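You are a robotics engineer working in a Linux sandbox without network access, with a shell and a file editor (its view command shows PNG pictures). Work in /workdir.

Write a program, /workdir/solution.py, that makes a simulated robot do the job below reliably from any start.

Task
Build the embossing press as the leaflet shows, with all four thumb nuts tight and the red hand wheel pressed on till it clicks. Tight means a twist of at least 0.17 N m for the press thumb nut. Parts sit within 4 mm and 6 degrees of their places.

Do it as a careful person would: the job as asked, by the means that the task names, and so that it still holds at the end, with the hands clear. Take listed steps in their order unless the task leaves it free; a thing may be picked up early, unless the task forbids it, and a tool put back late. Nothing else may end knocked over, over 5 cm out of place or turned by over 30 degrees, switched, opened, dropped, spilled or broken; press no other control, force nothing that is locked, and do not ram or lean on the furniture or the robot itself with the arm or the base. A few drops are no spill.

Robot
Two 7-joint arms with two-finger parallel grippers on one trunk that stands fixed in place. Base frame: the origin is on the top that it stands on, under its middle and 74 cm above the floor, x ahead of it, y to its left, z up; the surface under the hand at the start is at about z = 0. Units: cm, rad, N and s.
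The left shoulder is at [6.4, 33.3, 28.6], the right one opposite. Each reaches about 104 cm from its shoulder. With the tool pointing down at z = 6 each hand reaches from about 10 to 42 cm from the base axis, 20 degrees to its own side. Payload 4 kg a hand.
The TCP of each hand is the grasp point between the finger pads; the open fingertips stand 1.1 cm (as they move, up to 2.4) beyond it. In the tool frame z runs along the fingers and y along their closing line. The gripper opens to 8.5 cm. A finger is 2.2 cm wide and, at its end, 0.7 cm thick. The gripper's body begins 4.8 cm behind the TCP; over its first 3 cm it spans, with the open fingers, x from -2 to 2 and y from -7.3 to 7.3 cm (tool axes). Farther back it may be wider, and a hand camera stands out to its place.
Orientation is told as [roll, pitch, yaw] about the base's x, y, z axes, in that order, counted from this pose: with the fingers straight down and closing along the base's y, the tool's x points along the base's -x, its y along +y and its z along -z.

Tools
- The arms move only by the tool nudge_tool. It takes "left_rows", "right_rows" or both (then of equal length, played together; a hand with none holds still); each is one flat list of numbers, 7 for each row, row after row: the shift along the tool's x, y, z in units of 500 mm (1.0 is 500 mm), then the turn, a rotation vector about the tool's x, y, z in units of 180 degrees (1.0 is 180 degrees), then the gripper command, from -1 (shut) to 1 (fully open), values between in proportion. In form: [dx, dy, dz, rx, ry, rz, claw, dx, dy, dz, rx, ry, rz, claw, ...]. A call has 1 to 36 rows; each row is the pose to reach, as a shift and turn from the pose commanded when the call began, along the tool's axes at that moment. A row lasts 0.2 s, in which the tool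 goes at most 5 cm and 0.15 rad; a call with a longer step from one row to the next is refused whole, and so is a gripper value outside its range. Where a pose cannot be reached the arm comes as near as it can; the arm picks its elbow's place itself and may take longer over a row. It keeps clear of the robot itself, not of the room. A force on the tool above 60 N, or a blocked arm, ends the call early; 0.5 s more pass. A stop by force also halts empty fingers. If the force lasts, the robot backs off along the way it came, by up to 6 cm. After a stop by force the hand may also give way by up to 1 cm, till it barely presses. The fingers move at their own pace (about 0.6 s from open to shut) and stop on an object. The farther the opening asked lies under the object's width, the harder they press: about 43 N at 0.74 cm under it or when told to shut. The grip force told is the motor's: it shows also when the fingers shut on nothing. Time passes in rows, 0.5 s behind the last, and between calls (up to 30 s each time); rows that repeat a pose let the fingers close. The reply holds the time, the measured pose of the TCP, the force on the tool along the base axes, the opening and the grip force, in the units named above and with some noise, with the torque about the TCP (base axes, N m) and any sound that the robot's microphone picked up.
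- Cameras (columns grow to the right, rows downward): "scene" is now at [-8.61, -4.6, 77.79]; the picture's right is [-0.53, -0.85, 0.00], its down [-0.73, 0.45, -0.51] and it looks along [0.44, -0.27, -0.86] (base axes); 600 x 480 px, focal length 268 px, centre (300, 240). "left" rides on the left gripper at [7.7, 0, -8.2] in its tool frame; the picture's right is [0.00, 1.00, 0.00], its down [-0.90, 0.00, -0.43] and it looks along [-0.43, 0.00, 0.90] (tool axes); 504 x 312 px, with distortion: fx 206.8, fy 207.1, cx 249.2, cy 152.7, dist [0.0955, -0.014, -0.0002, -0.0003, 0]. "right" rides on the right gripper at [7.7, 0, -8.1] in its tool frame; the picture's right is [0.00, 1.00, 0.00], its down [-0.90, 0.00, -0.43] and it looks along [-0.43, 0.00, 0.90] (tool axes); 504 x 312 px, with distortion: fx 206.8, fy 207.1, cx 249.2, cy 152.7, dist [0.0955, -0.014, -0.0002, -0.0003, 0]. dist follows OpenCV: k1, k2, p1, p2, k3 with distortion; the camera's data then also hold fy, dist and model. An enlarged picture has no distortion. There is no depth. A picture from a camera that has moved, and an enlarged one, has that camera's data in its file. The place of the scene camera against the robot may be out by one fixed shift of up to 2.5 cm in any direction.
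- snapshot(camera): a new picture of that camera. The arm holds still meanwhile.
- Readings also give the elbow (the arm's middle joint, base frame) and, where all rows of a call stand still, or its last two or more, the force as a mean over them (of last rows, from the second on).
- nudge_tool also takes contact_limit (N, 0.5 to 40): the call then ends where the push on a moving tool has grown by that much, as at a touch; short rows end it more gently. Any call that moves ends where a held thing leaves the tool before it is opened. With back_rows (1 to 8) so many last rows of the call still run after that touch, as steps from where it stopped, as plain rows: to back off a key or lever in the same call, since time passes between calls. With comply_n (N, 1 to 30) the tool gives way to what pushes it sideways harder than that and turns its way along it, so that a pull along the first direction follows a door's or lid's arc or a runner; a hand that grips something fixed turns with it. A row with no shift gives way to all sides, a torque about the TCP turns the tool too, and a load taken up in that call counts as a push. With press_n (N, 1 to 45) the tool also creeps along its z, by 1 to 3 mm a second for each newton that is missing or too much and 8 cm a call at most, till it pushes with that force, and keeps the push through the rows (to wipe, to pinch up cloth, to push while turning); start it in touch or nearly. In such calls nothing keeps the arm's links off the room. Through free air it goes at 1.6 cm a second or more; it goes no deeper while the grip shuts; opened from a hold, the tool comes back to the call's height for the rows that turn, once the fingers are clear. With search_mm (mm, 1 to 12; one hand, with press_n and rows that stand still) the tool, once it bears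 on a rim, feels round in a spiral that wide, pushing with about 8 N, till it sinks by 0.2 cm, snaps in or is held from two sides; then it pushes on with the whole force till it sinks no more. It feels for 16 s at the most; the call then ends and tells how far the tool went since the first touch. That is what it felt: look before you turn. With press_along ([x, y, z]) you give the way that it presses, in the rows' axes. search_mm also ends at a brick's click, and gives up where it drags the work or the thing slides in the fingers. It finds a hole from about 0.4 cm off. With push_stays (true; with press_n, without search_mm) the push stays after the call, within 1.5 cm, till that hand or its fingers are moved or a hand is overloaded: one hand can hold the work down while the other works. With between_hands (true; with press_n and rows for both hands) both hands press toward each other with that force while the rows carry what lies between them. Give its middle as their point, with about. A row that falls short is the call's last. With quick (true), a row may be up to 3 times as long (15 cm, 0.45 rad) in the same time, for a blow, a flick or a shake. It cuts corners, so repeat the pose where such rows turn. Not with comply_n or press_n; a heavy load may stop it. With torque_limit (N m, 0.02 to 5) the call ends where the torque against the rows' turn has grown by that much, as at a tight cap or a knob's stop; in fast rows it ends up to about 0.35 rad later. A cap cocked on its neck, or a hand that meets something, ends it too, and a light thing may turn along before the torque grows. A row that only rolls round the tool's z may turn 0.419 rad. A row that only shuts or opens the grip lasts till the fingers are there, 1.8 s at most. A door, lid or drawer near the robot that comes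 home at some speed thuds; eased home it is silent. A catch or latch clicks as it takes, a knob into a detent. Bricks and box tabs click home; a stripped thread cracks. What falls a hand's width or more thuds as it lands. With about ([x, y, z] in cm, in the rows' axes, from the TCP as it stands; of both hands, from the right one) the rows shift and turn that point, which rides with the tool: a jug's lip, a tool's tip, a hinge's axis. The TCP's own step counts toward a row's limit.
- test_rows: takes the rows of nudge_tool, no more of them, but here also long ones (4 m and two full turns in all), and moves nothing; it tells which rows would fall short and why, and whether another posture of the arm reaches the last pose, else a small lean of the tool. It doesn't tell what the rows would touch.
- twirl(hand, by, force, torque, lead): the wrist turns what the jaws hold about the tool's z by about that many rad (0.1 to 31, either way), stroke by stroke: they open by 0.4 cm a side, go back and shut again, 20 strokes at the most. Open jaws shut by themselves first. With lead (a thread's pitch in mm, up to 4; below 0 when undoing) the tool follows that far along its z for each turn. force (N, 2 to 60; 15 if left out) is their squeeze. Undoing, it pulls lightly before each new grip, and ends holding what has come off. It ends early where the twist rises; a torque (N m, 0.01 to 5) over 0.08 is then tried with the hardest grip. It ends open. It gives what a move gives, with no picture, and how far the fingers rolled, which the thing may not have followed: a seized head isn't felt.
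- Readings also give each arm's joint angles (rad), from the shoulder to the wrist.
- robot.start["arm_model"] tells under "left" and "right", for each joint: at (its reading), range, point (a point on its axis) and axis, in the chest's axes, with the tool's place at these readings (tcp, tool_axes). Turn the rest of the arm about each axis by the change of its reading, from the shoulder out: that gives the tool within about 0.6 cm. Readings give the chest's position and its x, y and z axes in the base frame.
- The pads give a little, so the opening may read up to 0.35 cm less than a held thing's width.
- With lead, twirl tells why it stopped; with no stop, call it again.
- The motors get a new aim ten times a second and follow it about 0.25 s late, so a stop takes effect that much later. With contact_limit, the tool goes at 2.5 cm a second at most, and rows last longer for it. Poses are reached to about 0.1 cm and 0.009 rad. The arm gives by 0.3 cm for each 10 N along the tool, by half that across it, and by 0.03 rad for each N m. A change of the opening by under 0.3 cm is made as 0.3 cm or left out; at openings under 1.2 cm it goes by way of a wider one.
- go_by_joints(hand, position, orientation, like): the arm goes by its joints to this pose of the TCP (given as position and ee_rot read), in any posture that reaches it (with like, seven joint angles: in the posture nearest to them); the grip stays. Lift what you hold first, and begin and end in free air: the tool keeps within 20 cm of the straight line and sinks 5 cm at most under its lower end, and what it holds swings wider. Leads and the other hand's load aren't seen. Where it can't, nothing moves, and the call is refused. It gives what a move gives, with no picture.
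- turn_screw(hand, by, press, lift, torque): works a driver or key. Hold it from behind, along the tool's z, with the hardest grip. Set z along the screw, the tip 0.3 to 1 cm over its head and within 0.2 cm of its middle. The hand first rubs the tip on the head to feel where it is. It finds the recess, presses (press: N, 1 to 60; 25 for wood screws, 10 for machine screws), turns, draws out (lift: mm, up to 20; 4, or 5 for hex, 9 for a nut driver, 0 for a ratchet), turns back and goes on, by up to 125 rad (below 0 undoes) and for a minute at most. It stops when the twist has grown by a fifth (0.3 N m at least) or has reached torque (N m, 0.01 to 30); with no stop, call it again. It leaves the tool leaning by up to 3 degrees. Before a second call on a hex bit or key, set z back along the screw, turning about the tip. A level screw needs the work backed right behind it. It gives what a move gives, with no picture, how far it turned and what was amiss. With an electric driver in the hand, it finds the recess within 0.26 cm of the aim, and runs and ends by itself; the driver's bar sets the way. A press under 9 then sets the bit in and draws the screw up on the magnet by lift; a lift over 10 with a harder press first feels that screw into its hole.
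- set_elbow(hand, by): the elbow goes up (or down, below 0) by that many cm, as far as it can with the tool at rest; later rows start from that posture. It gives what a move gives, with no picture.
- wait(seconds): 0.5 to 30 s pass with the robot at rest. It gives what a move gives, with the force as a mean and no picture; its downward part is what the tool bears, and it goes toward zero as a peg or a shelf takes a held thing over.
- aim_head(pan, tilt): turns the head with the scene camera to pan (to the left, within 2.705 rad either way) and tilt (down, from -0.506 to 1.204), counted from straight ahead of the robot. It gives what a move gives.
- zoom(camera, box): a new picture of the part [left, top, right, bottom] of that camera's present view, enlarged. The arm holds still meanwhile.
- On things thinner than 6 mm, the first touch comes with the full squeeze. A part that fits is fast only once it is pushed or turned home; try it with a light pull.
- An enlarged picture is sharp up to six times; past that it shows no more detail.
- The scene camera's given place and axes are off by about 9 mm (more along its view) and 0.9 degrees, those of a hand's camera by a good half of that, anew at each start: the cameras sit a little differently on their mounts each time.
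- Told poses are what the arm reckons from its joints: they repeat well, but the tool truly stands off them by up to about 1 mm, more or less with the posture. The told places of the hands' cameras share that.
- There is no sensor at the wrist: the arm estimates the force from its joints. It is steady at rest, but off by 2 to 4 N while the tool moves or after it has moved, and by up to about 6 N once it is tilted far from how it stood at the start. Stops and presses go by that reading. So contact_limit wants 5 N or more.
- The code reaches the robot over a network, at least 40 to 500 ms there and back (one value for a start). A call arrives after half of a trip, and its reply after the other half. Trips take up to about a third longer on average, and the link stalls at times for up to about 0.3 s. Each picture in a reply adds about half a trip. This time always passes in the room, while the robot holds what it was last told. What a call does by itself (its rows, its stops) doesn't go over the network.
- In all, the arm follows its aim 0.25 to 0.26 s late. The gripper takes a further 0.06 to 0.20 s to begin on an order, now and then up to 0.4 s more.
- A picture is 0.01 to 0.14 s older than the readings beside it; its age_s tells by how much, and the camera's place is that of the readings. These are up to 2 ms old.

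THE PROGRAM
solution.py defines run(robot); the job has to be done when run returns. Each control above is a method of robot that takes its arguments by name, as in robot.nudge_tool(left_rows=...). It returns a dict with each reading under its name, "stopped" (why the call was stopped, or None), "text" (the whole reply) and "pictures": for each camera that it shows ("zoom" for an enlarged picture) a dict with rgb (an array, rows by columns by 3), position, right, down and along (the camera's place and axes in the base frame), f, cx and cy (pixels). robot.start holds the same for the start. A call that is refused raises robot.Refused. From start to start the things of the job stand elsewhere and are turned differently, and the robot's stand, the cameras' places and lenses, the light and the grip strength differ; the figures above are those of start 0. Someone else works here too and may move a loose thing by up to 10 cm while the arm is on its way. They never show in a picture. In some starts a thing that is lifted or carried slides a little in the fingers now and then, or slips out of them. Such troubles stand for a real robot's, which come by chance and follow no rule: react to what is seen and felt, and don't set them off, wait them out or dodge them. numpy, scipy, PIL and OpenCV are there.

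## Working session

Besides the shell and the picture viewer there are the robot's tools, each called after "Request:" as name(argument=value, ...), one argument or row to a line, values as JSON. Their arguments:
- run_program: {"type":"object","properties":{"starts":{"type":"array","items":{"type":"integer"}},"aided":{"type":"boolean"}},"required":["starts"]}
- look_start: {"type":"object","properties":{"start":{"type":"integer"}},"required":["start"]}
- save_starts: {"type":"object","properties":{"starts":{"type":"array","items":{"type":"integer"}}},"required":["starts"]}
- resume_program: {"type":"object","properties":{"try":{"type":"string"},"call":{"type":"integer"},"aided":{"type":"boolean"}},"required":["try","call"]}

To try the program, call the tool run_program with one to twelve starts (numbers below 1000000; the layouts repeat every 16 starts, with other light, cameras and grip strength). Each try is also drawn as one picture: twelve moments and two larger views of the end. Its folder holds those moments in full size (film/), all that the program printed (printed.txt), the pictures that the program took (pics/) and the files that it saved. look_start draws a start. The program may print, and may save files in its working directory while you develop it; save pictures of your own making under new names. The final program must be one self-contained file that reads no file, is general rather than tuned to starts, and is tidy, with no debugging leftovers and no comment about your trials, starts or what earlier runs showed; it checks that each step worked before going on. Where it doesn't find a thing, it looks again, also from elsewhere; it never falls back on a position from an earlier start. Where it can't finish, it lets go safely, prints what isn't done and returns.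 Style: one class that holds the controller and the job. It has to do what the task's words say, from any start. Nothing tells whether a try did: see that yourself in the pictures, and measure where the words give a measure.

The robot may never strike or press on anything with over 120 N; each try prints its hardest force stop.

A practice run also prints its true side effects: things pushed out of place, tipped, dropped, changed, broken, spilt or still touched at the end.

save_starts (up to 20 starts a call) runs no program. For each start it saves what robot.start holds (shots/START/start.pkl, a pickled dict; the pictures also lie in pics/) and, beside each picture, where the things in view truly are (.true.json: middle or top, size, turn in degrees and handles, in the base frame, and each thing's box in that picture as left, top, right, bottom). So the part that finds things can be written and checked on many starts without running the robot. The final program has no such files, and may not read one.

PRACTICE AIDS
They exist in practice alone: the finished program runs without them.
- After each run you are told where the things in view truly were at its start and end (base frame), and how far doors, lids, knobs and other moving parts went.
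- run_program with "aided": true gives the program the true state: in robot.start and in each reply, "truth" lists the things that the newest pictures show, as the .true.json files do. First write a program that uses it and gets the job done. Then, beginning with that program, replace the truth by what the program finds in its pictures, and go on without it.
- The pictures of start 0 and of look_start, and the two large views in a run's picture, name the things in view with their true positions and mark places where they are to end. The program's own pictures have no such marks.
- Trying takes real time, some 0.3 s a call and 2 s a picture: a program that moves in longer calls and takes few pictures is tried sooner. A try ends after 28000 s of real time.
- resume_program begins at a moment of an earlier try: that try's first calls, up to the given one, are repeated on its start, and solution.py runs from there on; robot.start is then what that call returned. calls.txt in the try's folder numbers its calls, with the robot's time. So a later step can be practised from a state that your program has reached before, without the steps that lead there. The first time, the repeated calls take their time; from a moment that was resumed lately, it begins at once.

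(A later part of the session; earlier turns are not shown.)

```bash
cd /workdir && cat src/c_kin.py src/d_vision.py
```

```text
# ---------------------------------------------------------------- arm kinematics

def arm_from(model, chest):
    """The joint screws of one arm in the base frame."""
    axes = unit(np.array(model["axis"], float) @ chest[:3, :3].T)
    tool_axes = Rotation.from_matrix(np.array(model["tool_axes"], float).T).as_matrix()
    points = apply(chest, model["point"])
    return Record(at=np.array(model["at"]), limits=np.array(model["range"]), axes=axes, points=points,
                  cross=np.array([np.cross(np.eye(3), a) for a in axes]), tool=chest @ pose(model["tcp"], tool_axes),
                  foot=points[0])


def forward(arm, q):
    """Tool poses, joint points and joint axes for rows of joint angles."""
    T = np.tile(np.eye(4), (len(q), 1, 1))
    points, axes = np.empty((2, len(q), 7, 3))
    for j, K in enumerate(arm.cross):
        points[:, j] = T[:, :3, :3] @ arm.points[j] + T[:, :3, 3]
        axes[:, j] = T[:, :3, :3] @ arm.axes[j]
        a = (q[:, j] - arm.at[j])[:, None, None]
        joint = np.tile(np.eye(4), (len(q), 1, 1))
        joint[:, :3, :3] += np.sin(a) * K + (1 - np.cos(a)) * (K @ K)
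        joint[:, :3, 3] = arm.points[j] - joint[:, :3, :3] @ arm.points[j]
        T = T @ joint
    return T @ arm.tool, points, axes


def solve_joints(arm, goals, q, rounds):
    """Brings rows of joint angles to their goals with the third joint kept; also tells which arrived."""
    q = q.copy()
    for _ in range(rounds):
        T, points, axes = forward(arm, q)
        error = np.c_[(goals[:, :3, 3] - T[:, :3, 3]) / 30,
                      Rotation.from_matrix(goals[:, :3, :3] @ T[:, :3, :3].transpose(0, 2, 1)).as_rotvec()]
        size = np.linalg.norm(error, axis=1)
        if size.max() < 1e-3:
            break
        J = np.concatenate([np.cross(axes, T[:, None, :3, 3] - points) / 30, axes], axis=2)
        J[:, 2] = 0
        damping = (1e-4 + 0.05 * size ** 2)[:, None, None] * np.eye(6)
        q += (J @ np.linalg.solve(J.transpose(0, 2, 1) @ J + damping, error[..., None]))[..., 0].clip(-0.5, 0.5)
    return wrap(q), size < 3e-3


def postures(arm, paths):
    """For each path of tool poses: the cost of the best elbow-up posture along it, and its first joint angles."""
    paths = np.asarray(paths)
    swivels = np.array([0.0, -0.35, 0.35, -0.8, 0.8])
    goals = np.repeat(paths, len(swivels), axis=0)
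    q = np.zeros((len(goals), 7)) + [0, 0.4, 0, 1.6, 0, 1.15, 0]
    q[:, 2] = np.tile(swivels, len(paths))
    wrist = goals[:, 0, :3, 3] - 31 * goals[:, 0, :3, 2] - arm.foot
    T, points, axes = forward(arm, q)
    now = points[:, 5] - arm.foot
    q[:, 0] = wrap(np.arctan2(wrist[:, 1], wrist[:, 0]) - np.arctan2(now[:, 1], now[:, 0])) * np.sign(arm.axes[0, 2])
    T, points, axes = forward(arm, q)
    q[:, 6] = np.arctan2((np.cross(T[:, :3, 0], goals[:, 0, :3, 0]) * axes[:, 6]).sum(axis=1),
                         (T[:, :3, 0] * goals[:, 0, :3, 0]).sum(axis=1))
    cost = 0.3 * np.abs(q[:, 2])
    worst = np.full(len(q), np.inf)
    for k in range(paths.shape[1]):
        before = q
        q, arrived = solve_joints(arm, goals[:, k], q, 14)
        if k == 0:
            first = q
        else:
            arrived &= np.abs(q - before).max(axis=1) < 2.0
        room = np.minimum(q - arm.limits[:, 0], arm.limits[:, 1] - q)
        room[:, 3] = np.minimum(2.5 * (arm.limits[3, 1] - q[:, 3]), 0.7 * (q[:, 3] - 0.2))
        room[:, 5] = np.minimum(2 * room[:, 5], q[:, 5] + 0.4)
        worst = np.minimum(worst, np.where(arrived, room.min(axis=1), -1))
    cost = np.where(worst > 0.1, cost + 3 * np.maximum(0.7 - worst, 0) ** 2 / 0.36, np.inf).reshape(len(paths), -1)
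    best = cost.argmin(axis=1)
    return cost.min(axis=1), first.reshape(len(paths), -1, 7)[np.arange(len(paths)), best]


# ---------------------------------------------------------------- vision: colours, edges and model fitting

BINS = 8


def ramp(x, zero, one):
    return np.clip((x - zero) / (one - zero), 0, 1)


def log_colour(rgb):
    """Redness, yellowness and brightness."""
    r, g, b = np.moveaxis(np.log(cv2.GaussianBlur(rgb.astype(np.float32), (0, 0), 0.8) + 8), -1, 0)
    return np.stack([r - g, g - b, g], axis=-1)


def wood_colour(rgb):
    """The colour of the wooden top in a wide picture; it serves as the white balance."""
    c = log_colour(rgb).reshape(-1, 3)
    c = c[c[:, 2] > np.median(c[:, 2]) - 0.4]
    warmth = c[:, 0] + c[:, 1]
    return np.median(c[warmth > np.median(warmth)], axis=0)


def colour_maps(rgb, wood):
    u, v, light = np.moveaxis(log_colour(rgb) - wood + (0.15, 0.21, 0), -1, 0)
    grey = ramp(np.hypot(u, v), 0.19, 0.12)
    glare = ramp(rgb[..., :2].min(axis=-1).astype(float), 235, 248) * ramp(v, 0.0, 0.1)
    return {"teal": ramp(u, -0.12, -0.25),
            "orange": ramp(u, 0.26, 0.35) * ramp(v, 0.08, 0.16) * ramp(v - u, 0.12, 0.02),
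            "red": ramp(u, 0.22, 0.38) * ramp(v, 0.14, 0.06),
            "brass": np.maximum(ramp(v, 0.33, 0.48) * ramp(v - u, 0.15, 0.3), glare),
            "light": grey * ramp(light, -0.55, -0.25),
            "dark": grey * ramp(light, 0.05, -0.2) * ramp(v, 0.04, 0.0),
            "black": grey * ramp(light, -0.4, -0.7),
            "wood": ramp(np.hypot(u - 0.16, v - 0.23), 0.19, 0.12)}


def camera_pose(picture):
    axes = Rotation.from_matrix(np.c_[picture["right"], picture["down"], picture["along"]]).as_matrix()
    return pose(picture["position"], axes)


def make_view(picture, lens, wood, screens=()):
    """A picture made ready for fitting. lens corrects the camera's told pose; screens are (shape, pose) in front."""
    rgb, told = np.asarray(picture["rgb"]), camera_pose(picture)
    tone = 16 * np.sqrt(cv2.GaussianBlur(rgb.astype(np.float32), (0, 0), 0.8) + 10)
    return Record(rgb=rgb, tone=tone, told=told, camera=told @ lens, f=picture["f"], screens=list(screens),
                  centre=np.array([picture["cx"], picture["cy"]]) - 0.5, size=np.array(rgb.shape[1::-1]),
                  colours=colour_maps(rgb, wood), edges={})


def project(view, points):
    p = apply(inv(view.camera), points)
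    return p[..., :2] / np.maximum(p[..., 2:], 0.5) * view.f + view.centre


def ground_points(view, pixels, z):
    rays = np.c_[(pixels - view.centre) / view.f, np.ones(len(pixels))] @ view.camera[:3, :3].T
    return view.camera[:3, 3] + rays * (z - view.camera[2, 3]) / np.minimum(rays[:, 2:], -1e-3)


def inside(view, pixels, margin=2):
    return ((pixels > margin) & (pixels < view.size - 1 - margin)).all(axis=-1)


def sample(image, pixels, *layer):
    x, y = (np.clip(pixels[..., k] + 0.5, 0, image.shape[-1 - k] - 1).astype(int) for k in (0, 1))
    return image[(*layer, y, x)]


def edge_maps(view, blur):
    """Edge strength by direction, spread over about blur pixels."""
    blur = int(np.clip(round(blur), 0, 12))
    if "fine" not in view.edges:
        gx, gy = (cv2.Sobel(view.tone, cv2.CV_32F, *d, scale=0.125) for d in ((1, 0), (0, 1)))
        xx, yy, xy = (gx * gx).sum(axis=2), (gy * gy).sum(axis=2), (gx * gy).sum(axis=2)
        size, doubled = np.maximum(np.sqrt(xx + yy) - 1.0, 0), np.arctan2(-2 * xy, yy - xx)
        view.edges["fine"] = [size / (size + 5) * np.maximum(np.cos(doubled - 2 * np.pi * k / BINS), 0) ** 2
                              for k in range(BINS)]
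    if blur not in view.edges:
        disc = cv2.getStructuringElement(cv2.MORPH_ELLIPSE, (2 * (blur // 2) + 1,) * 2)
        maps = np.array([cv2.GaussianBlur(cv2.dilate(m, disc), (0, 0), 0.5 + blur / 2) for m in view.edges["fine"]])
        view.edges[blur] = maps - 0.5 * maps.mean(axis=0)
    return view.edges[blur]


def facing(shape, index, eye):
    """Which edge points face an eye given in the shape's frame (one eye, or rows of them)."""
    a, b = (eye @ n[index].T > (n[index] * shape.points[index]).sum(axis=1) for n in (shape.n1, shape.n2))
    return np.where(shape.smooth[index], a != b, a | b)


def in_sight(view, points, blockers):
    seen = inside(view, project(view, points))
    for shape, T in [*blockers, *view.screens]:
        seen[seen] = ~hidden(shape, T, view.camera[:3, 3], points[seen])
    return seen


def visible_edges(view, shape, T, blockers):
    index = np.flatnonzero(facing(shape, slice(None), apply(inv(T), view.camera[:3, 3])))
    return index[in_sight(view, apply(T, shape.points[index]), [(shape, T), *blockers])]


def pose_scores(view, part, poses, index, core, blur):
    """How well the part, at each of the poses, explains the edges and colours of the view."""
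    shape, maps, out = part.shape, edge_maps(view, blur), []
    points = np.r_[shape.points[index], shape.points[index] + shape.along[index], core].astype(np.float32)
    n = len(index)
    for chunk in np.array_split(inv(view.camera) @ poses, 1 + len(poses) * len(points) // 400000):
        p = points @ chunk[:, :3, :3].transpose(0, 2, 1).astype(np.float32) + chunk[:, None, :3, 3].astype(np.float32)
        pixels = p[..., :2] / np.maximum(p[..., 2:], 0.5) * np.float32(view.f) + view.centre.astype(np.float32)
        run = pixels[:, n:2 * n] - pixels[:, :n]
        eyes = -np.einsum("nij,ni->nj", chunk[:, :3, :3], chunk[:, :3, 3])
        weight = np.hypot(run[..., 0], run[..., 1]) * facing(shape, index, eyes)
        direction = np.rint(np.arctan2(run[..., 1], run[..., 0]) * (BINS / np.pi)).astype(int) % BINS
        edge = sample(maps, pixels[:, :n], direction) * inside(view, pixels[:, :n])
        colour = sample(view.colours[part.colour], pixels[:, 2 * n:]).mean(axis=1) if len(core) else 1.0
        out.append((weight * edge).sum(axis=1) / (weight.sum(axis=1) + 1e-6) * (0.15 + 0.85 * colour))
    return np.concatenate(out)


def stepped(T, about, vectors):
    """The poses that T takes after steps (rows of shift and rotation) in the frame about."""
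    steps = np.tile(np.eye(4), (len(vectors), 1, 1))
    steps[:, :3, :3], steps[:, :3, 3] = Rotation.from_rotvec(vectors[:, 3:]).as_matrix(), vectors[:, :3]
    return about @ steps @ inv(about) @ T


def search_pose(views, part, T, about, spread, blockers):
    """Coarse search near T by rounds of sampling; gives the best step, in units of spread."""
    random = np.random.default_rng(0)
    radius = np.linalg.norm(apply(inv(about) @ T, part.shape.corners), axis=1).max()
    reach = max(spread[:2].max(), 0.6 * radius * spread[3:].max())
    prepared = []
    for view in views:
        index = random.permutation(visible_edges(view, part.shape, T, blockers))[:250]
        core = part.core[in_sight(view, apply(T, part.core), blockers)]
        prepared.append((view, index, core, reach * view.f / np.linalg.norm(view.camera[:3, 3] - T[:3, 3])))
    best, scale = np.zeros((1, 6)), 1.0
    while scale == 1 or scale * max(p[3] for p in prepared) > 0.7:
        tries = np.r_[best, best[random.integers(len(best), size=900)] + scale * random.normal(size=(900, 6))]
        poses = stepped(T, about, tries * spread)
        score = sum(pose_scores(view, part, poses, index, core, 0.5 * scale * pixels)
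                    for view, index, core, pixels in prepared)
        best = tries[np.argsort(-score * np.exp(-0.006 * (tries ** 2).sum(axis=1)))[:30]]
        scale *= 0.4
    return best[0]


def match_edges(view, shape, T, index, reach):
    """For edge points of a shape: their picture normals, how far along them an edge lies, its strength, a weight."""
    pixels = project(view, apply(T, shape.points[index]))
    run = project(view, apply(T, shape.points[index] + shape.along[index])) - pixels
    tangent = unit(run)
    normal = tangent[:, ::-1] * (1, -1)
    steps = np.arange(-int(reach) - 3, int(reach) + 4)
    profile = 0
    for side in (-1.5, 0, 1.5):
        at = (pixels[:, None] + steps[:, None] * normal[:, None] + side * tangent[:, None]).astype(np.float32)
        profile = profile + cv2.remap(view.tone, at[..., 0], at[..., 1], cv2.INTER_LINEAR,
                                      borderMode=cv2.BORDER_REPLICATE)
    slope = np.linalg.norm(profile[:, 2:] - profile[:, :-2], axis=2) / 6
    before, middle, after, steps = slope[:, :-2], slope[:, 1:-1], slope[:, 2:], steps[2:-2]
    merit = np.sqrt(middle) * (middle >= before) * (middle > after) * np.exp(-0.5 * (steps / (0.6 * reach)) ** 2)
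    pick = np.arange(len(index)), merit.argmax(axis=1)
    a, b, c = before[pick], middle[pick], after[pick]
    offset = steps[pick[1]] + np.clip(0.5 * (a - c) / np.minimum(a - 2 * b + c, -1e-6), -0.5, 0.5)
    return normal, offset, ramp(b, 1.0, 6.0) * (merit[pick] > 0), np.minimum(np.linalg.norm(run, axis=1), 8)


def fit_pose(views, part, T, spread, about=None, blockers=(), search=True):
    """Fits the part's pose, expected within spread (three shifts, three turns in the frame about) of T."""
    shape, start = part.shape, T
    spread = np.maximum(np.array(spread, float), 1e-5)
    about = pose(apply(T, part.core.mean(axis=0))) if about is None else about
    x = search_pose(views, part, T, about, spread, blockers) if search else np.zeros(6)
    for round_, reach in enumerate((5, 4, 3, 2.5, 2, 2)):
        poses = stepped(start, about, np.r_[[x], x + 0.01 * np.eye(6)] * spread)
        T = poses[0]
        if round_ % 3 == 0:
            edges = [visible_edges(view, shape, T, blockers) for view in views]
        rows = []
        for view, index in zip(views, edges):
            if len(index):
                normal, *found = match_edges(view, shape, T, index, reach)
                pixels = np.array([project(view, apply(P, shape.points[index])) for P in poses])
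                rows.append(np.column_stack([((pixels[1:] - pixels[0]) * normal).sum(axis=2).T / 0.01, *found]))
        if not rows:
            return Record(pose=start, support=0.0, colour=0.0, score=0.0, length=0.0, step=np.zeros(6))
        rows = np.vstack(rows)
        J, (offset, strength, length) = rows[:, :6], rows[:, 6:].T
        dx = np.zeros(6)
        for _ in range(5):
            weight = strength * length / 25 / (1 + ((offset - J @ dx) / (0.35 * reach)) ** 2) ** 1.5
            dx = np.linalg.solve((J.T * weight) @ J + np.eye(6), (J.T * weight) @ offset - x)
        x = x + dx
    T = stepped(start, about, x[None] * spread)[0]
    support = (length * strength * np.exp(-0.5 * ((offset - J @ dx) / 1.5) ** 2)).sum() / length.sum()
    core = apply(T, part.core)
    colours = np.concatenate([sample(view.colours[part.colour], project(view, core[in_sight(view, core, blockers)]))
                              for view in views])
    colour = colours.mean() if len(colours) else 0.5
    return Record(pose=T, support=support, colour=colour, score=support * (0.15 + 0.85 * colour),
                  length=length.sum(), step=x * spread)


def spot(view, part, rest, area, count):
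    """The likeliest places of a part anywhere in the view. rest is its pose on the origin; area tests places."""
    random = np.random.default_rng(0)
    middle = apply(rest, part.core.mean(axis=0))
    radius = np.linalg.norm(apply(rest, part.shape.corners) - middle, axis=1).max()
    pitch = np.clip(0.13 * radius, 0.3, 0.9)
    pixels_per_cm = view.f / (view.camera[2, 3] - middle[2])
    stride = max(1.0, pitch * pixels_per_cm)
    pixels = np.stack(np.meshgrid(*(np.arange(0, n - 1, stride) for n in view.size)), axis=-1).reshape(-1, 2)
    near_colour = cv2.GaussianBlur(view.colours[part.colour].astype(np.float32), (0, 0), 0.3 * radius * pixels_per_cm)
    places = ground_points(view, pixels[sample(near_colour, pixels) > 0.2], middle[2])
    places = places[area(places)]
    places = places[in_sight(view, places, [])]
    upright = rest[2, 2] > 0.99 or rest[2, 2] < -0.99
    whole = 2 * np.pi / (part.repeats if upright and part.repeats else 1)
    yaws = [0.0] if upright and not part.repeats else np.arange(0, whole, 1.3 * pitch / radius)
    if not len(places):
        return []
    poses = np.tile([turn(Z, yaw) @ shift(*-middle) @ rest for yaw in yaws], (len(places), 1, 1))
    poses[:, :3, 3] += np.repeat(places, len(yaws), axis=0)
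    core = part.core @ poses[:, :3, :3].transpose(0, 2, 1) + poses[:, None, :3, 3]
    poses = poses[sample(view.colours[part.colour], project(view, core)).mean(axis=1) > 0.55]
    if not len(poses):
        return []
    outline = np.unique(np.concatenate([visible_edges(view, part.shape, T, []) for T in random.choice(poses, 6)]))
    outline = random.permutation(outline)
    for points, keep in ((60, 3000), (300, 400)):
        poses = poses[np.argsort(-pose_scores(view, part, poses, outline[:points], part.core, stride))[:keep]]
    found = []
    while len(poses) and len(found) < count:
        found.append(fit_pose([view], part, poses[0], (pitch, pitch, 0, 0, 0, pitch / radius * (len(yaws) > 1))))
        turned = (poses[:, :3, :2] * poses[0, :3, :2]).sum(axis=1).min(axis=1) < 0.8
        poses = poses[turned | (apart(poses[:, :3, 3], poses[0, :3, 3]) > min(radius, 3.0))]
    return sorted(found, key=lambda fit: -fit.score)


def label_contrast(view, T):
    """How much brighter the label's place is than the same place at the other end of a base at T."""
    front = np.array(grid(np.linspace(-3, 3, 7), (-5.85, -6.5), [1.4]))
    total = 0.0
    for sign in SIDES:
        points = apply(T, front * (1, sign, 1))
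        points = points[in_sight(view, points, [(KINDS["base"].shape, T)])]
        light = [sample(view.tone[..., 1], project(view, p)) for p in (points, apply(T, KINDS["base"].core))]
        total += sign * (light[0] / np.median(light[1]) - 1).sum()
    return total


def calibrate(sightings):
    """The correction of the hand camera's told pose, from rounds of (told pose, base pose as the camera saw it)."""
    marks = np.r_[grid((-7, 7), (-7, 7), [1.4]), [(x, y, ROD_TOP) for x, y in RODS]]

    def bearings(T):
        p = apply(T, marks)
        return (p[:, :2] / p[:, 2:]).ravel()

    def errors(x):
        misses = [bearings(inv(told @ step(x[:6])) @ flat(*place[:2], 0, place[2])) - bearings(seen)
                  for place, views in zip(x[6:].reshape(-1, 3), sightings) for told, seen in views]
        return np.r_[np.concatenate(misses) / 0.002, x[:3] / 0.6, x[3:6] / 0.02]

    first = [told @ seen for told, seen in (views[0] for views in sightings)]
    guess = np.r_[np.zeros(6), np.ravel([(*T[:2, 3], yaw_of(T)) for T in first])]
    x = least_squares(errors, guess, loss="soft_l1", x_scale="jac").x
    return step(x[:6]), flat(*x[-3:-1], 0, x[-1]), np.median(np.abs(errors(x))) * 0.002
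```

```bash
cd /workdir && cat src/e_steps.py && cat dev/harness.py
```

```text
# ---------------------------------------------------------------- how each part is held and where it goes

QUARTER = np.pi / 2
ALL_ROUND = np.arange(12) * np.pi / 6


def grip(width, level, tips, yaws, places=((0, 0),), tilts=(0.0,), play=1.2):
    """Tool poses in the part's frame. The pads close across width at the height level, the fingertips reach down
    to tips, and the jaws come with play to spare."""
    poses = []
    for place, yaw, tilt in itertools.product(places, yaws, tilts):
        axes = (turn(Z, yaw) @ turn(Y, tilt) @ DOWN)[:3, :3]
        bite = (level - tips - 1.1 * abs(np.sin(tilt))) / np.cos(tilt)
        poses.append(pose((*place, level) + axes[:, 2] * (bite - tip_length(width)), axes))
    return Record(width=width, opening=min(OPEN, width + play), poses=poses)


ALONG_X, ALONG_Y, LEANS = (-QUARTER, QUARTER), (0, np.pi), (0, -0.2, 0.2, -0.4, 0.4)
GRIPS = {
    "wall ends": grip(6.6, 3.5, 2.0, ALONG_X, [(0, -4.9), (0, 4.9)], (*LEANS, -0.6, 0.6), play=2),
    "wall faces": grip(0.94, 3.2, 1.7, ALONG_Y, [(0, -4.81), (0, 4.81)], (0, -0.12, 0.12), play=1.6),
    "frame": grip(7.2, 7.7, 6.6, ALONG_Y, tilts=LEANS),
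    "steel roller": grip(3.0, 0, -0.9, ALONG_Y, tilts=LEANS[:3]),
    "bed": grip(5.6, 0.5, 0.1, ALONG_X, [(0, 6.9)], LEANS[:3], play=0.9),
    "die": grip(4.8, 0.25, 0.1, ALONG_X, [(0, -0.35), (0, 0.35)], play=0.9),
    "drive roller": grip(3.0, 0, -0.9, ALONG_Y, tilts=LEANS[:3]),
    "block": grip(2.1, 1.7, 1.15, ALONG_X, tilts=LEANS[:3]),
    "top plate": grip(0.98, 2.1, 1.05, ALONG_X, tilts=(*LEANS, -0.6, 0.6), play=1.6),
    "nut": grip(2.35, 0.9, 0.35, ALL_ROUND),
    "wheel": grip(5.1, 1.25, 0.12, ALL_ROUND, tilts=(-np.pi / 4, np.pi / 4)),
}


def seat(name, T, entry):
    """A part's place in the press. It goes in along its own -z and first meets the press entry cm before home."""
    return Record(name=name, pose=T, entry=entry)


SEATS = [*(seat("frame", shift(s * 4.1, 0, 1.4), 11.2) for s in SIDES),
         seat("steel roller", shift(z=3.3), 7.5),
         seat("bed", shift(z=4.8), 0.5),
         seat("die", shift(0, -5.05, 5.4), 0.4),
         seat("drive roller", shift(z=7.3), 3.5),
         *(seat("block", shift(s * 4.1, 0, 7.9), 2.3) for s in SIDES),
         seat("top plate", shift(z=10.2), 2.4),
         *(seat("nut", shift(*RODS[k], 11.0), 1.6) for k in (0, 3, 1, 2)),
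         seat("wheel", shift(5.6, 0, 7.3) @ turn(Y, QUARTER), 1.8)]
NEEDED = {name: max(1, sum(s.name == name for s in SEATS)) for name in KINDS}


def twins(name, T):
    """The poses in which a part looks the same as at T."""
    repeats = KINDS[name].repeats or 12
    return [T @ turn(Z, 2 * np.pi * k / repeats) for k in range(repeats)]


def middle_of(thing):
    return apply(thing.pose, KINDS[thing.name].core.mean(axis=0))


def corners_of(thing):
    return apply(thing.pose, KINDS[thing.name].shape.corners)


def covers(a, b):
    """Whether the middle of thing b lies within the outline of thing a."""
    corners, p = KINDS[a.name].shape.corners, apply(inv(a.pose), middle_of(b))
    return np.all((p > corners.min(axis=0) - (1, 1, 9)) & (p < corners.max(axis=0) + (1, 1, 9)))


# ================= development harness (not part of the final program)
import pickle, time, os, traceback
CONFIG = dict()
def short(t):
    for a, b in (("the force on the tool changed by as much as was asked", "CONTACT"), ("; the commanded pose now lies on the row's line, as far along as the tool got", ""), ("; the commanded pose is now the measured one", ""), ("stopped in ", ""), (" (left hand)", ""), (" (right hand)", "")): t = t.replace(a, b)
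    return t
def _fmt(x):
    if isinstance(x, str): return short(x)
    if isinstance(x, np.ndarray): return np.array2string(x.astype(float), precision=3, suppress_small=True, separator=' ', max_line_width=200)
    if isinstance(x, (float, np.floating)): return f'{x:.3f}'
    return str(x)
class Spy:
    def __init__(s, robot): s.r = robot; s.n = 0; s.start = robot.start; s.Refused = robot.Refused; s.t = 0; s.truth = {}; s.pics = []
    def __getattr__(s, name):
        f = getattr(s.r, name)
        def g(**k):
            try: r = f(**k)
            except s.Refused as e:
                s.n += 1; print('   REFUSED', s.n, name, str(e)[:300]); raise
            s.n += 1
            if 'time' in r: s.t = r['time']
            extra = [l for l in r['text'].split('\n') if l.strip() and not l.startswith(('left_', 'right_', 'chest', 'head', 'time', 'left joints', 'right joints'))]
            if name not in ('zoom', 'snapshot') and (extra or r['stopped']): print('   #', s.n, name, '|', short(' / '.join(extra) or r['stopped'])[:CONFIG.get('textlen', 330)])
            if name == 'zoom': s.pics.append(r['pictures']['zoom'])
            return r
        return g
_fit = fit_pose
_drawn = {}
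def fit_pose(views, part, T, spread, about=None, blockers=(), search=True):
    f = _fit(views, part, T, spread, about, blockers, search)
    v = views[0]; name = next((k for k, p in KINDS.items() if p is part), 'press')
    _drawn.setdefault('views', {}).setdefault(SPY.n, (v, []))[1].append((name, part.shape, f, list(blockers)))
    return f
def _flush():
    for n, (v, fits) in _drawn.pop('views', {}).items():
        im = cv2.resize(v.rgb[..., ::-1], None, fx=2, fy=2, interpolation=cv2.INTER_CUBIC)
        im = (255 * (im / 255.) ** 0.8).astype(np.uint8)
        best = {}
        for name, sh, f, bl in fits:
            key = (name, *np.round(f.pose[:2, 3] / 3)) if len(fits) > 6 else name
            if key not in best or f.score >= best[key][2].score - 0.03: best[key] = (name, sh, f, bl)
        for j, (name, sh, f, bl) in enumerate(best.values()):
            if len(fits) > 6 and f.score < 0.4: continue
            i = visible_edges(v, sh, f.pose, bl)
            for u in (project(v, apply(f.pose, sh.points[i])) + 0.5) * 2 - 0.5: cv2.circle(im, tuple((u * 16).round().astype(int)), 12, (255, 0, 255) if name != 'press' else (0, 255, 0), -1, cv2.LINE_AA, 4)
            u = project(v, f.pose[:3, 3]) * 2
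            cv2.putText(im, f'{name} {f.score:.2f}', (3, 14 + 14 * j) if len(fits) <= 6 else tuple(u.astype(int)), 0, 0.5, (0, 255, 255), 1)
        cv2.imwrite(f'fit_{n:04d}.jpg', im, [1, 85])
class Dev(PressBuilder):
    def trace(s, *a): print(f'{s.robot.n:4d} {s.robot.t:6.1f}', *[_fmt(x) for x in a], flush=True)
    def look(s, *a, **k):
        _flush(); v = super().look(*a, **k)
        if CONFIG.get('keep'):
            pickle.dump(dict(picture=s.robot.pics[-1], lens=s.lens, wood=s.wood, tool=v.tool, w=float(s.reading('grip_width')), things=s.things, held=s.held, press=s.press), open(f'view_{s.robot.n:04d}.pkl', 'wb'))
        s.robot.pics.clear()
        return v
    def checkpoint(s, tag):
        d = {k: v for k, v in s.__dict__.items() if k not in ('robot', 'state')}; d['todo'] = len(s.todo)
        pickle.dump(d, open(f'state_{s.robot.n:04d}.pkl', 'wb')); s.trace('=== checkpoint', tag, f'cpu {time.process_time():.0f}')
def run(robot):
    global SPY
    SPY = Spy(robot)
    if CONFIG.get('resume'):
        b = Dev.__new__(Dev); b.__dict__.update(pickle.load(open(CONFIG['resume'], 'rb'))); b.robot, b.state = SPY, robot.start
        b.todo = list(SEATS)[len(SEATS) - b.todo:]; SPY.n = int(CONFIG['resume'][-8:-4])
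    else: b = Dev(SPY)
    try: (globals().get('experiment') or Dev.build)(b)
    except Exception: traceback.print_exc(file=__import__('sys').stdout)
    finally: _flush(); b.checkpoint('end')
```

```bash
cd /workdir && cat src/f_job.py
```

```text
# ---------------------------------------------------------------- the controller and the job

HANDS = ("left", "right")
ROW_UNITS = np.array([50, 50, 50, np.pi, np.pi, np.pi])
SAFE_HEIGHT = 19.0
TAPS = np.r_[ring(0.07, 0, n=6)[[0, 3, 1, 4, 2, 5]], ring(0.15, 0, n=10), ring(0.24, 0, n=12)][:, :2]


class PressBuilder:
    """Finds the kit with a hand camera and builds the press step by step."""

    def __init__(self, robot):
        self.robot, self.state = robot, robot.start
        chest = pose(self.state["chest position"], Rotation.from_matrix(np.transpose(self.state["chest axes"])).as_matrix())
        self.arms = {hand: arm_from(self.state["arm_model"][hand], chest) for hand in HANDS}
        self.opening = {hand: OPEN for hand in HANDS}
        scene = self.state["pictures"]["scene"]
        self.middle = scene["position"] - scene["along"] * scene["position"][2] / scene["along"][2]
        self.hand, self.helper = sorted(HANDS, key=lambda hand: apart(self.arms[hand].foot, self.middle))
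        self.arm = self.arms[self.hand]
        first = self.state["pictures"][self.hand]
        self.optics = Record(f=first["f"], centre=np.array([first["cx"], first["cy"]]), dist=first["dist"],
                             size=np.array(first["rgb"].shape[1::-1]), mount=inv(self.tool()) @ camera_pose(first))
        self.lens, self.wood, self.rounds = np.eye(4), None, []
        self.things, self.press, self.held = [], None, None
        self.todo = list(SEATS)

    # ------------------------------------------------------------ moving

    def order(self, name, **arguments):
        self.state = getattr(self.robot, name)(**arguments)
        if self.held and "left the tool" in self.state["text"] and self.held.name != "base":
            self.trace("DROP", self.held.name, self.tool()[:3, 3])
            raise RuntimeError("dropped")
        return self.state["stopped"]

    def reading(self, name, hand=None):
        return np.array(self.state[f"{hand or self.hand}_{name}"], float)

    def tool(self, hand=None):
        axes = Rotation.from_euler("xyz", self.reading("ee_rot", hand)).as_matrix()
        return pose(self.reading("position", hand), axes) @ DOWN

    def follow(self, poses, hand=None, **options):
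        """Plays tool poses as rows; tells why it stopped early, if it did."""
        hand = hand or self.hand
        start, claw = self.tool(hand), 2 * self.opening[hand] / OPEN - 1
        while poses:
            steps = [vector_of(inv(start) @ T) for T in poses[:36]]
            rows = [np.r_[v / ROW_UNITS, claw] for v in itertools.takewhile(lambda v: v[3:] @ v[3:] < 8, steps)]
            stopped = self.order("nudge_tool", **{f"{hand}_rows": np.ravel(rows).tolist()}, **options)
            if stopped:
                return stopped
            start, poses = poses[len(rows) - 1], poses[len(rows):]
        return None

    def move(self, goal, pace=3.0, hand=None, **options):
        return self.follow(between(self.tool(hand), goal, pace) + [goal], hand, **options)

    def glide(self, way, **options):
        return self.move(pose(way) @ self.tool(), **options)

    def settle(self, goal, pace=1.0):
        """Moves in free air, and corrects what is left over."""
        for _ in range(3):
            self.move(goal, pace)
            miss = vector_of(inv(self.tool()) @ goal)
            if np.linalg.norm(miss[:3]) < 0.025 and np.linalg.norm(miss[3:]) < 0.003:
                break

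    def jaws(self, opening, hand=None):
        self.opening[hand or self.hand] = opening
        return self.follow([self.tool(hand)], hand)

    def rise(self, height, hand=None):
        here = self.tool(hand)
        if here[2, 3] < height - 0.3:
            self.move(shift(z=height - here[2, 3]) @ here, hand=hand)

    def safe_height(self):
        if not self.held:
            return SAFE_HEIGHT
        hang = -apply(self.held.in_hand, KINDS[self.held.name].shape.corners) @ self.tool()[2, :3]
        return max(SAFE_HEIGHT, PRESS_HEIGHT + 2.5 + hang.max())

    def travel(self, goal, then=(), hand=None):
        """Goes up and over everything to a pose, in a posture that also suits the poses that follow."""
        hand = hand or self.hand
        height = self.safe_height() if hand == self.hand else SAFE_HEIGHT
        above = shift(z=max(0, height - goal[2, 3])) @ goal
        cost, joints = postures(self.arms[hand], [[above, goal, *then]])
        if np.isinf(cost[0]):
            raise RuntimeError("a pose is out of reach")
        self.rise(height, hand)
        self.order("go_by_joints", hand=hand, position=above[:3, 3].tolist(), like=joints[0].tolist(),
                   orientation=Rotation.from_matrix((above @ DOWN)[:3, :3]).as_euler("xyz").tolist())
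        return self.move(goal, hand=hand)

    # ------------------------------------------------------------ seeing

    def look(self, points):
        """A picture from the working hand, enlarged to hold the points."""
        optics = self.optics
        p = apply(inv(self.tool() @ optics.mount @ self.lens), points)
        xy = p[:, :2] / np.maximum(p[:, 2:], 0.5)
        r2 = np.minimum((xy ** 2).sum(axis=1, keepdims=True), 2.5)
        pixels = xy * (1 + optics.dist[0] * r2 + optics.dist[1] * r2 ** 2) * optics.f + optics.centre
        low, high = np.clip([pixels.min(axis=0) - 8, pixels.max(axis=0) + 8], 0, optics.size)
        half = optics.size / 2 * max(0.2, *(high - low) / optics.size)
        middle = np.clip((low + high) / 2, half, optics.size - half)
        reply = self.robot.zoom(camera=self.hand, box=np.rint([*middle - half, *middle + half]).astype(int).tolist())
        picture = reply["pictures"]["zoom"]
        if self.wood is None:
            self.wood = wood_colour(picture["rgb"])
        fingers = hand_shape(round(min(OPEN, float(self.reading("grip_width"))), 1))
        view = make_view(picture, self.lens, self.wood, [(fingers, self.tool())])
        view.tool = view.told @ inv(optics.mount)
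        return view

    def look_at(self, target, distance, radius):
        """Brings the camera over a place and takes a picture that wide around it."""
        eye = self.optics.mount
        axes = [(turn(Z, yaw) @ turn(Y, 0.445 - lean) @ DOWN)[:3, :3] for lean in (0.1, 0.3, 0.55) for yaw in ALL_ROUND]
        poses = [pose(target - R @ (eye[:3, 3] + distance * eye[:3, 2]), R) for R in axes]
        cost, joints = postures(self.arm, [[T] for T in poses])
        cost += 0.2 * np.abs(joints - self.reading("joint angles")).max(axis=1) + np.repeat([0, 0.2, 1], len(ALL_ROUND))
        if np.isinf(cost.min()):
            return None
        self.travel(poses[cost.argmin()])
        return self.look(target + ring(radius, 0))

    def around(self, place, leave_out=(), reach=22):
        """The shapes and poses of the things near a place."""
        return [(KINDS[t.name].shape, t.pose) for t in self.things
                if apart(middle_of(t), place) < reach and not any(t is other for other in leave_out)]

    def in_work_area(self, places):
        return (apart(places, self.arm.foot) > 9) & (apart(places, self.middle) < 65) & (places[:, 0] > 5)

    def note(self, view, names):
        """Spots parts of these kinds in a view and keeps the likeliest sightings that do not overlap."""
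        seen = [t for t in self.things if t.name in names and not t.seat]
        kept = [t for t in self.things if not any(t is other for other in seen)]
        for name in names:
            part = KINDS[name]
            for fit in spot(view, part, shift(z=part.rest), self.in_work_area, NEEDED[name] + 2):
                seen.append(Record(name=name, pose=fit.pose, score=fit.score / part.sure, seat=None))
        for thing in sorted(seen, key=lambda t: -t.score + 0.3 * (t.name == "nut")):
            if (thing.score > 0.7 and sum(t.name == thing.name for t in kept) < NEEDED[thing.name]
                    and not any(covers(t, thing) or covers(thing, t) for t in kept)):
                kept.append(thing)
        self.things = kept

    def missing(self, names):
        return [name for name in names if sum(t.name == name for t in self.things) < NEEDED[name]]

    def survey(self, names, first):
        """Looks over the table, from the first places on, until all parts of these kinds have been seen."""
        foot = self.arm.foot * (1, 1, 0)
        bearing = np.arctan2(*(self.middle - foot)[1::-1])
        sweep = [foot + turn(Z, bearing + a)[:3, 0] * r for r in (33, 55) for a in (0, -0.8, 0.8, -1.4, 1.4)]
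        for k, target in enumerate([*first, *sweep]):
            wanted = names if k < len(first) else self.missing(names)
            view = self.look_at(target * (1, 1, 0), 40, 20) if wanted else None
            if view:
                self.note(view, wanted)

    def find_base(self):
        """Finds the base from high up; gives that wide view."""
        view = self.look_at(self.middle, 45, 60)
        self.note(view, ["base"])
        self.survey(["base"], [])
        if self.missing(["base"]):
            raise RuntimeError("the base was not found")
        self.press = next(t for t in self.things if t.name == "base")
        self.press.seat = seat("base", np.eye(4), 0)
        return view

    def set_press(self, T):
        for thing in self.things:
            if thing.seat:
                thing.pose = T @ thing.seat.pose

    def calibrate(self):
        """Circles the camera over the base: that gives the camera's true mounting, and the base's pose."""
        base, foot = KINDS["base"], self.arm.foot
        out = unit((self.press.pose[:3, 3] - foot) * (1, 1, 0))
        spot_ = foot + out * max(23, apart(self.press.pose[:3, 3], foot))
        T, views, label = self.press.pose, [], 0.0
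        for roll, aside in ((-2.2, 0), (-0.75, 0), (0.75, 0), (2.2, 0), (0.3, 7), (-0.3, -7)):
            x, y, _ = spot_ + aside * np.cross(Z, out)
            self.travel(flat(x, y, 24, np.arctan2(out[1], out[0]) + np.pi + roll) @ DOWN)
            view = self.look(apply(T @ shift(z=-0.5), box(8.2, 8, (0, 0))).tolist() + apply(T, [(*r, 14) for r in RODS]).tolist())
            turns = (0,) if views else (0, QUARTER)
            fit = max((fit_pose([view], base, T @ turn(Z, a), (1, 1, 0.6, 0.02, 0.02, 0.06)) for a in turns),
                      key=lambda fit: fit.score)
            fit = fit_pose([view], base, fit.pose, (0.5, 0.5, 0.5, 0.03, 0.03, 0.03), search=False)
            if fit.score > 0.75 * base.sure:
                views.append((view.told, inv(view.camera) @ fit.pose))
                label += label_contrast(view, fit.pose)
                T = flat(*fit.pose[:2, 3], 0, yaw_of(fit.pose))
        if len(views) < 4:
            return False
        self.rounds.append(views)
        self.lens, T, error = calibrate(self.rounds)
        self.set_press(T @ turn(Z, np.pi * (label < 0)))
        self.trace("calibrated", vector_of(self.lens), error, label)
        return True

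    def recheck(self, thing):
        """A close look at a loose thing from where the hand is; tells whether it is there."""
        part = KINDS[thing.name]
        view = self.look(padded(corners_of(thing), 1.2))
        blockers = self.around(middle_of(thing), [thing])
        turns = {"base": [0]}.get(thing.name, np.arange(4 // (part.repeats or 4)) * QUARTER)
        fit = max((fit_pose([view], part, thing.pose @ turn(Z, a), (0.7, 0.7, 0, 0, 0, 0.1 * (part.repeats > 0)),
                            blockers=blockers) for a in turns), key=lambda fit: fit.score)
        self.trace("recheck", thing.name, fit.score, vector_of(inv(thing.pose) @ fit.pose))
        if fit.score < 0.7 * part.sure:
            return False
        thing.pose = fit.pose
        return True

    # ------------------------------------------------------------ taking and placing

    def plan(self, thing, grips, ends, back):
        """Chooses how to hold a thing, so that it can be taken and brought through one of the lists of poses."""
        picks = [thing.pose @ G for G in grips.poses]
        pick_cost, _ = postures(self.arm, [[T @ shift(z=-back), T, shift(z=4) @ T] for T in picks])
        end_cost, _ = postures(self.arm, [[T @ G for T in path] for G in grips.poses for path in ends])
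        lean = np.array([1 + T[2, 2] for T in picks])
        cost = (pick_cost + 10 * lean)[:, None] + end_cost.reshape(len(picks), -1)
        fingers = hand_shape(round(grips.opening, 1))
        near = self.around(middle_of(thing), [thing])
        built = [(KINDS[t.name].shape, t.pose) for t in self.things if t.seat and t is not thing]
        room = functools.cache(lambda i: min([clearance(fingers, picks[i], *other) for other in near], default=5))
        best = (np.inf, None, None)
        for i, j in zip(*np.unravel_index(np.argsort(cost, axis=None), cost.shape)):
            if cost[i, j] >= best[0]:
                break
            gap = min([room(i)] + [clearance(fingers, ends[j][-1] @ grips.poses[i], *other) for other in built
                                   if other[0] is not KINDS["bed"].shape or thing.name != "die"])
            total = cost[i, j] + 8 * max(0, 0.4 - gap) + 20 * (gap <= 0)
            if total < best[0]:
                best = (total, grips.poses[i], ends[j])
        self.trace("plan", thing.name, best[0])
        if best[1] is None:
            raise RuntimeError(f"the {thing.name} is out of reach")
        return best[1:]

    def take(self, thing, grips, ends):
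        """Looks closely at a thing and grips it. Gives the chosen list of poses, or None if it did not work."""
        back = 16 if thing.name == "base" else 9
        for _ in range(3):
            G, path = self.plan(thing, grips, ends(), back)
            expected = thing.pose
            self.opening[self.hand] = OPEN
            self.travel(expected @ G @ shift(z=-back), [expected @ G])
            if not self.recheck(thing):
                return None
            change = vector_of(inv(expected) @ thing.pose)
            if np.linalg.norm(change[:3]) < 1.0 and abs(change[5]) < 0.2:
                break
        goal = thing.pose @ G
        self.opening[self.hand] = grips.opening
        self.settle(goal @ shift(z=-(back - 3 if thing.name == "base" else 4.5)), pace=2)
        stopped = self.move(goal, pace=0.5, contact_limit=8)
        if not stopped:
            self.settle(goal)
            self.jaws(0)
        self.trace("grip", stopped, self.reading("grip_width"), vector_of(inv(goal) @ self.tool()))
        if stopped or abs(self.reading("grip_width") - grips.width) > 0.45:
            self.jaws(grips.opening)
            self.move(goal @ shift(z=-back))
            return None
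        thing.in_hand, self.held = inv(self.tool()) @ thing.pose, thing
        return path

    def let_go(self, away=None):
        thing, self.held = self.held, None
        self.jaws(GRIPS[thing.name].opening)
        self.move((shift(z=6) if away is None else away) @ self.tool())

    def observe(self):
        """Measures, in one picture, how the held part sits in the fingers and where the press stands."""
        thing, part = self.held, KINDS[self.held.name]
        firm = [t for t in self.things if t.seat and t.name in ("base", "frame", "top plate")]
        rest = [(KINDS[t.name].shape, t.pose) for t in self.things if t.seat and not any(t is f for f in firm)]
        press = Record(shape=joined([(KINDS[t.name].shape, t.seat.pose) for t in firm]), colour="dark",
                       core=KINDS["base"].core)
        thing.pose = self.tool() @ thing.in_hand
        view = self.look(np.r_[padded(corners_of(thing), 0.5), padded(corners_of(self.press), 0.5)])
        pads = view.tool @ shift(z=tip_length(GRIPS[thing.name].width) - 0.6)
        fit = fit_pose([view], part, view.tool @ thing.in_hand, (0.2, 0.05, 0.2, 0.005, 0.04, 0.005), pads,
                       [(press.shape, self.press.pose), *rest])
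        thing.pose, thing.in_hand = fit.pose, inv(view.tool) @ fit.pose
        stand = fit_pose([view], press, self.press.pose, (0.25, 0.25, 0.05, 0.002, 0.002, 0.02),
                         self.press.pose @ shift(z=10), [(part.shape, thing.pose), *rest])
        self.trace("observe", fit.score, fit.step, stand.support, stand.step)
        self.set_press(upright(stand.pose, 10))
        return fit.score > 0.5 * part.sure and stand.support > 0.5

    def tool_for(self, place, height):
        """The tool pose that holds the part this high over its seat."""
        return self.press.pose @ place @ shift(z=height) @ inv(self.held.in_hand)

    def height_over(self, place):
        return (inv(self.press.pose @ place) @ self.tool() @ self.held.in_hand)[2, 3]

    def lower(self, place, entry, home):
        """Lowers the held part into its seat. Where it catches, it taps round for the way. Tells if it got home."""
        axes = (self.press.pose @ place)[:3, :3]
        caught, taps, last = np.inf, iter(()), np.zeros(2)
        while True:
            height = self.height_over(place)
            careful = height > entry - 0.5 or height < 1.2 or height > caught - 0.3
            depth = min(0.9, height + 0.3) if careful else height - 0.6
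            stopped = self.glide(-depth * axes[:, 2], pace=0.12 if careful else 0.35, contact_limit=7 if careful else 10)
            height = self.height_over(place)
            self.trace("lower", stopped, height, last)
            if height < (home if stopped else -0.1):
                return True
            if not stopped:
                continue
            if height < caught - 0.3:
                caught, taps, last = height, iter(TAPS), np.zeros(2)
            tap = next(taps, None)
            if tap is None:
                return False
            self.glide(0.15 * axes[:, 2], pace=0.15)
            self.glide(axes[:, :2] @ (tap - last))
            last = tap

    def fit_part(self, target):
        """Takes one part and builds it in."""
        name = target.name
        top = max(target.entry + 1.2, PRESS_HEIGHT + 1 - target.pose[2, 3] - KINDS[name].shape.corners[:, 2].min())

        def ends():
            return [[T @ shift(z=top), T] for T in twins(name, self.press.pose @ target.pose)]

        loose = [t for t in self.things if t.name == name and not t.seat]
        thing = min(loose, key=lambda t: apart(middle_of(t), self.press.pose[:3, 3]))
        path = self.take(thing, GRIPS[name], ends)
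        if path is None:
            raise RuntimeError("no grip")
        place = inv(self.press.pose) @ path[-1]
        self.move(shift(z=3) @ self.tool(), pace=1)
        self.travel(self.tool_for(place, top), [self.tool_for(place, 0)])
        self.observe()
        if top > target.entry + 2:
            self.settle(self.tool_for(place, target.entry + 0.8))
            self.observe()
        self.settle(self.tool_for(place, target.entry + 0.3))
        home = self.lower(place, target.entry, 1.4 if name == "nut" else 0.15)
        if name == "nut":
            self.checkpoint("twirl")
            for _ in range(5):
                self.trace("joints", self.reading("joint angles"))
                self.order("twirl", hand=self.hand, by=31, force=15, torque=0.25, lead=1.0)
                self.trace("twirl", self.height_over(place), self.reading("joint angles"))
                if "stop" in self.state["text"]:
                    break
        elif not home:
            raise RuntimeError(f"the {name} did not go home")
        thing.seat = seat(name, place, target.entry)
        self.set_press(self.press.pose)
        self.let_go()

    # ------------------------------------------------------------ the job

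    def choose_station(self, view):
        """A free place between the parts where the hand can work straight down, the wheel's side facing away
        from the helping arm."""
        foot, here = self.arm.foot * (1, 1, 0), self.press.pose[:3, 3]
        ground = np.array(grid(np.arange(-26, 26, 0.5), np.arange(-26, 26, 0.5), [0.6])) + here * (1, 1, 0)
        seen = in_sight(view, ground, [(make_shape([box(8.2, 8, (0, 14))]), self.press.pose)])
        bare = cv2.blur(view.colours["wood"], (5, 5))
        taken = ground[seen & (sample(bare, project(view, ground)) < 0.2)]
        places = np.array(grid(np.arange(-18, 18.5), np.arange(-18, 18.5), [0])) + here * (1, 1, 0)
        room = np.array([apart(taken, p).min(initial=99) for p in places])
        hull = ConvexHull(np.vstack([corners_of(t) for t in self.things])[:, :2]).equations
        outside = np.maximum((places[:, :2] @ hull[:, :2].T + hull[:, 2]).max(axis=1), 0)
        cost = (3 * np.maximum(12.5 - room, 0) + 2 * np.maximum(30 - apart(places, foot), 0) + outside
                + 0.1 * apart(places, here))
        best = places[cost.argmin()]
        side = np.cross(Z, best - foot)
        side *= np.sign(side @ (best - self.arms[self.helper].foot))
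        self.trace("station", best, room[cost.argmin()], outside[cost.argmin()], apart(best, foot))
        return flat(*best, np.arctan2(side[1], side[0]))

    def slide_base(self, station):
        """Slides the base over the table by one of its walls, turning it in stages."""
        for _ in range(4):
            T = self.press.pose
            angle = wrap(yaw_of(station) - yaw_of(T))
            if apart(T[:3, 3], station[:3, 3]) < 1.5 and abs(angle) < 0.15:
                return

            def ends(share):
                T = self.press.pose
                return [[flat(*T[:3, 3] + (station - T)[:3, 3] * min(1, 2 * s), yaw_of(T) + share * angle * s)
                         for s in np.linspace(0, 1, 7)]]

            for hold, share in (("wall faces", 1), ("wall faces", 0.6), ("wall faces", 0.3), ("wall ends", 0)):
                try:
                    self.plan(self.press, GRIPS[hold], ends(share), 16)
                    break
                except RuntimeError:
                    continue
            self.trace("slide", angle, hold, share)
            path = self.take(self.press, GRIPS[hold], lambda: ends(share))
            if path is None:
                raise RuntimeError("no grip on the base")
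            lift = 0.8 if share else 0.1
            poses = [self.tool()] + [shift(z=lift) @ T @ inv(self.press.in_hand) for T in path]
            stopped = self.follow([T for a, b in itertools.pairwise(poses) for T in between(a, b, 0.8, 0.06)])
            T = self.tool() @ self.press.in_hand
            self.trace("slid", stopped, vector_of(inv(path[-1]) @ T), self.reading("wrist_force"), self.reading("ft_torque"), self.reading("grip_width"))
            self.move(shift(z=-lift) @ self.tool(), pace=0.2, contact_limit=18)
            self.set_press(flat(*T[:2, 3], 0, yaw_of(T)))
            self.held = None
            self.jaws(GRIPS[hold].opening)
            self.move(self.tool() @ shift(z=-13))
            self.recheck(self.press)

    def prepare(self):
        """Clears the other arm away, finds everything, and puts the base where the work is done."""
        for hand in HANDS:
            self.rise(30, hand)
        foot = self.arms[self.helper].foot
        self.travel(flat(foot[0] + 35, foot[1], 32, QUARTER) @ DOWN, hand=self.helper)
        wide = self.find_base()
        self.calibrate()
        wide = self.look_at(self.press.pose[:3, 3], 45, 40)
        names = list(KINDS)[1:]
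        self.note(wide, ["frame", "block", "top plate", "wheel"])
        groups = [[middle_of(t) for t in self.things if t.name in group]
                  for group in (("frame", "block"), ("top plate", "wheel"))]
        self.things = [self.press]
        self.survey(names, [np.mean(group, axis=0) for group in groups if group])
        self.trace("things", self.missing(names), [(t.name, round(float(t.score), 2)) for t in self.things])
        self.station = self.choose_station(wide)
        self.checkpoint("surveyed")

    def build(self):
        if not self.press:
            self.prepare()
        if len(self.rounds) < 2:
            self.slide_base(self.station)
            self.calibrate()
        while self.todo:
            self.checkpoint(self.todo[0].name)
            self.fit_part(self.todo[0])
            self.todo.pop(0)


def run(robot):
    PressBuilder(robot).build()
```

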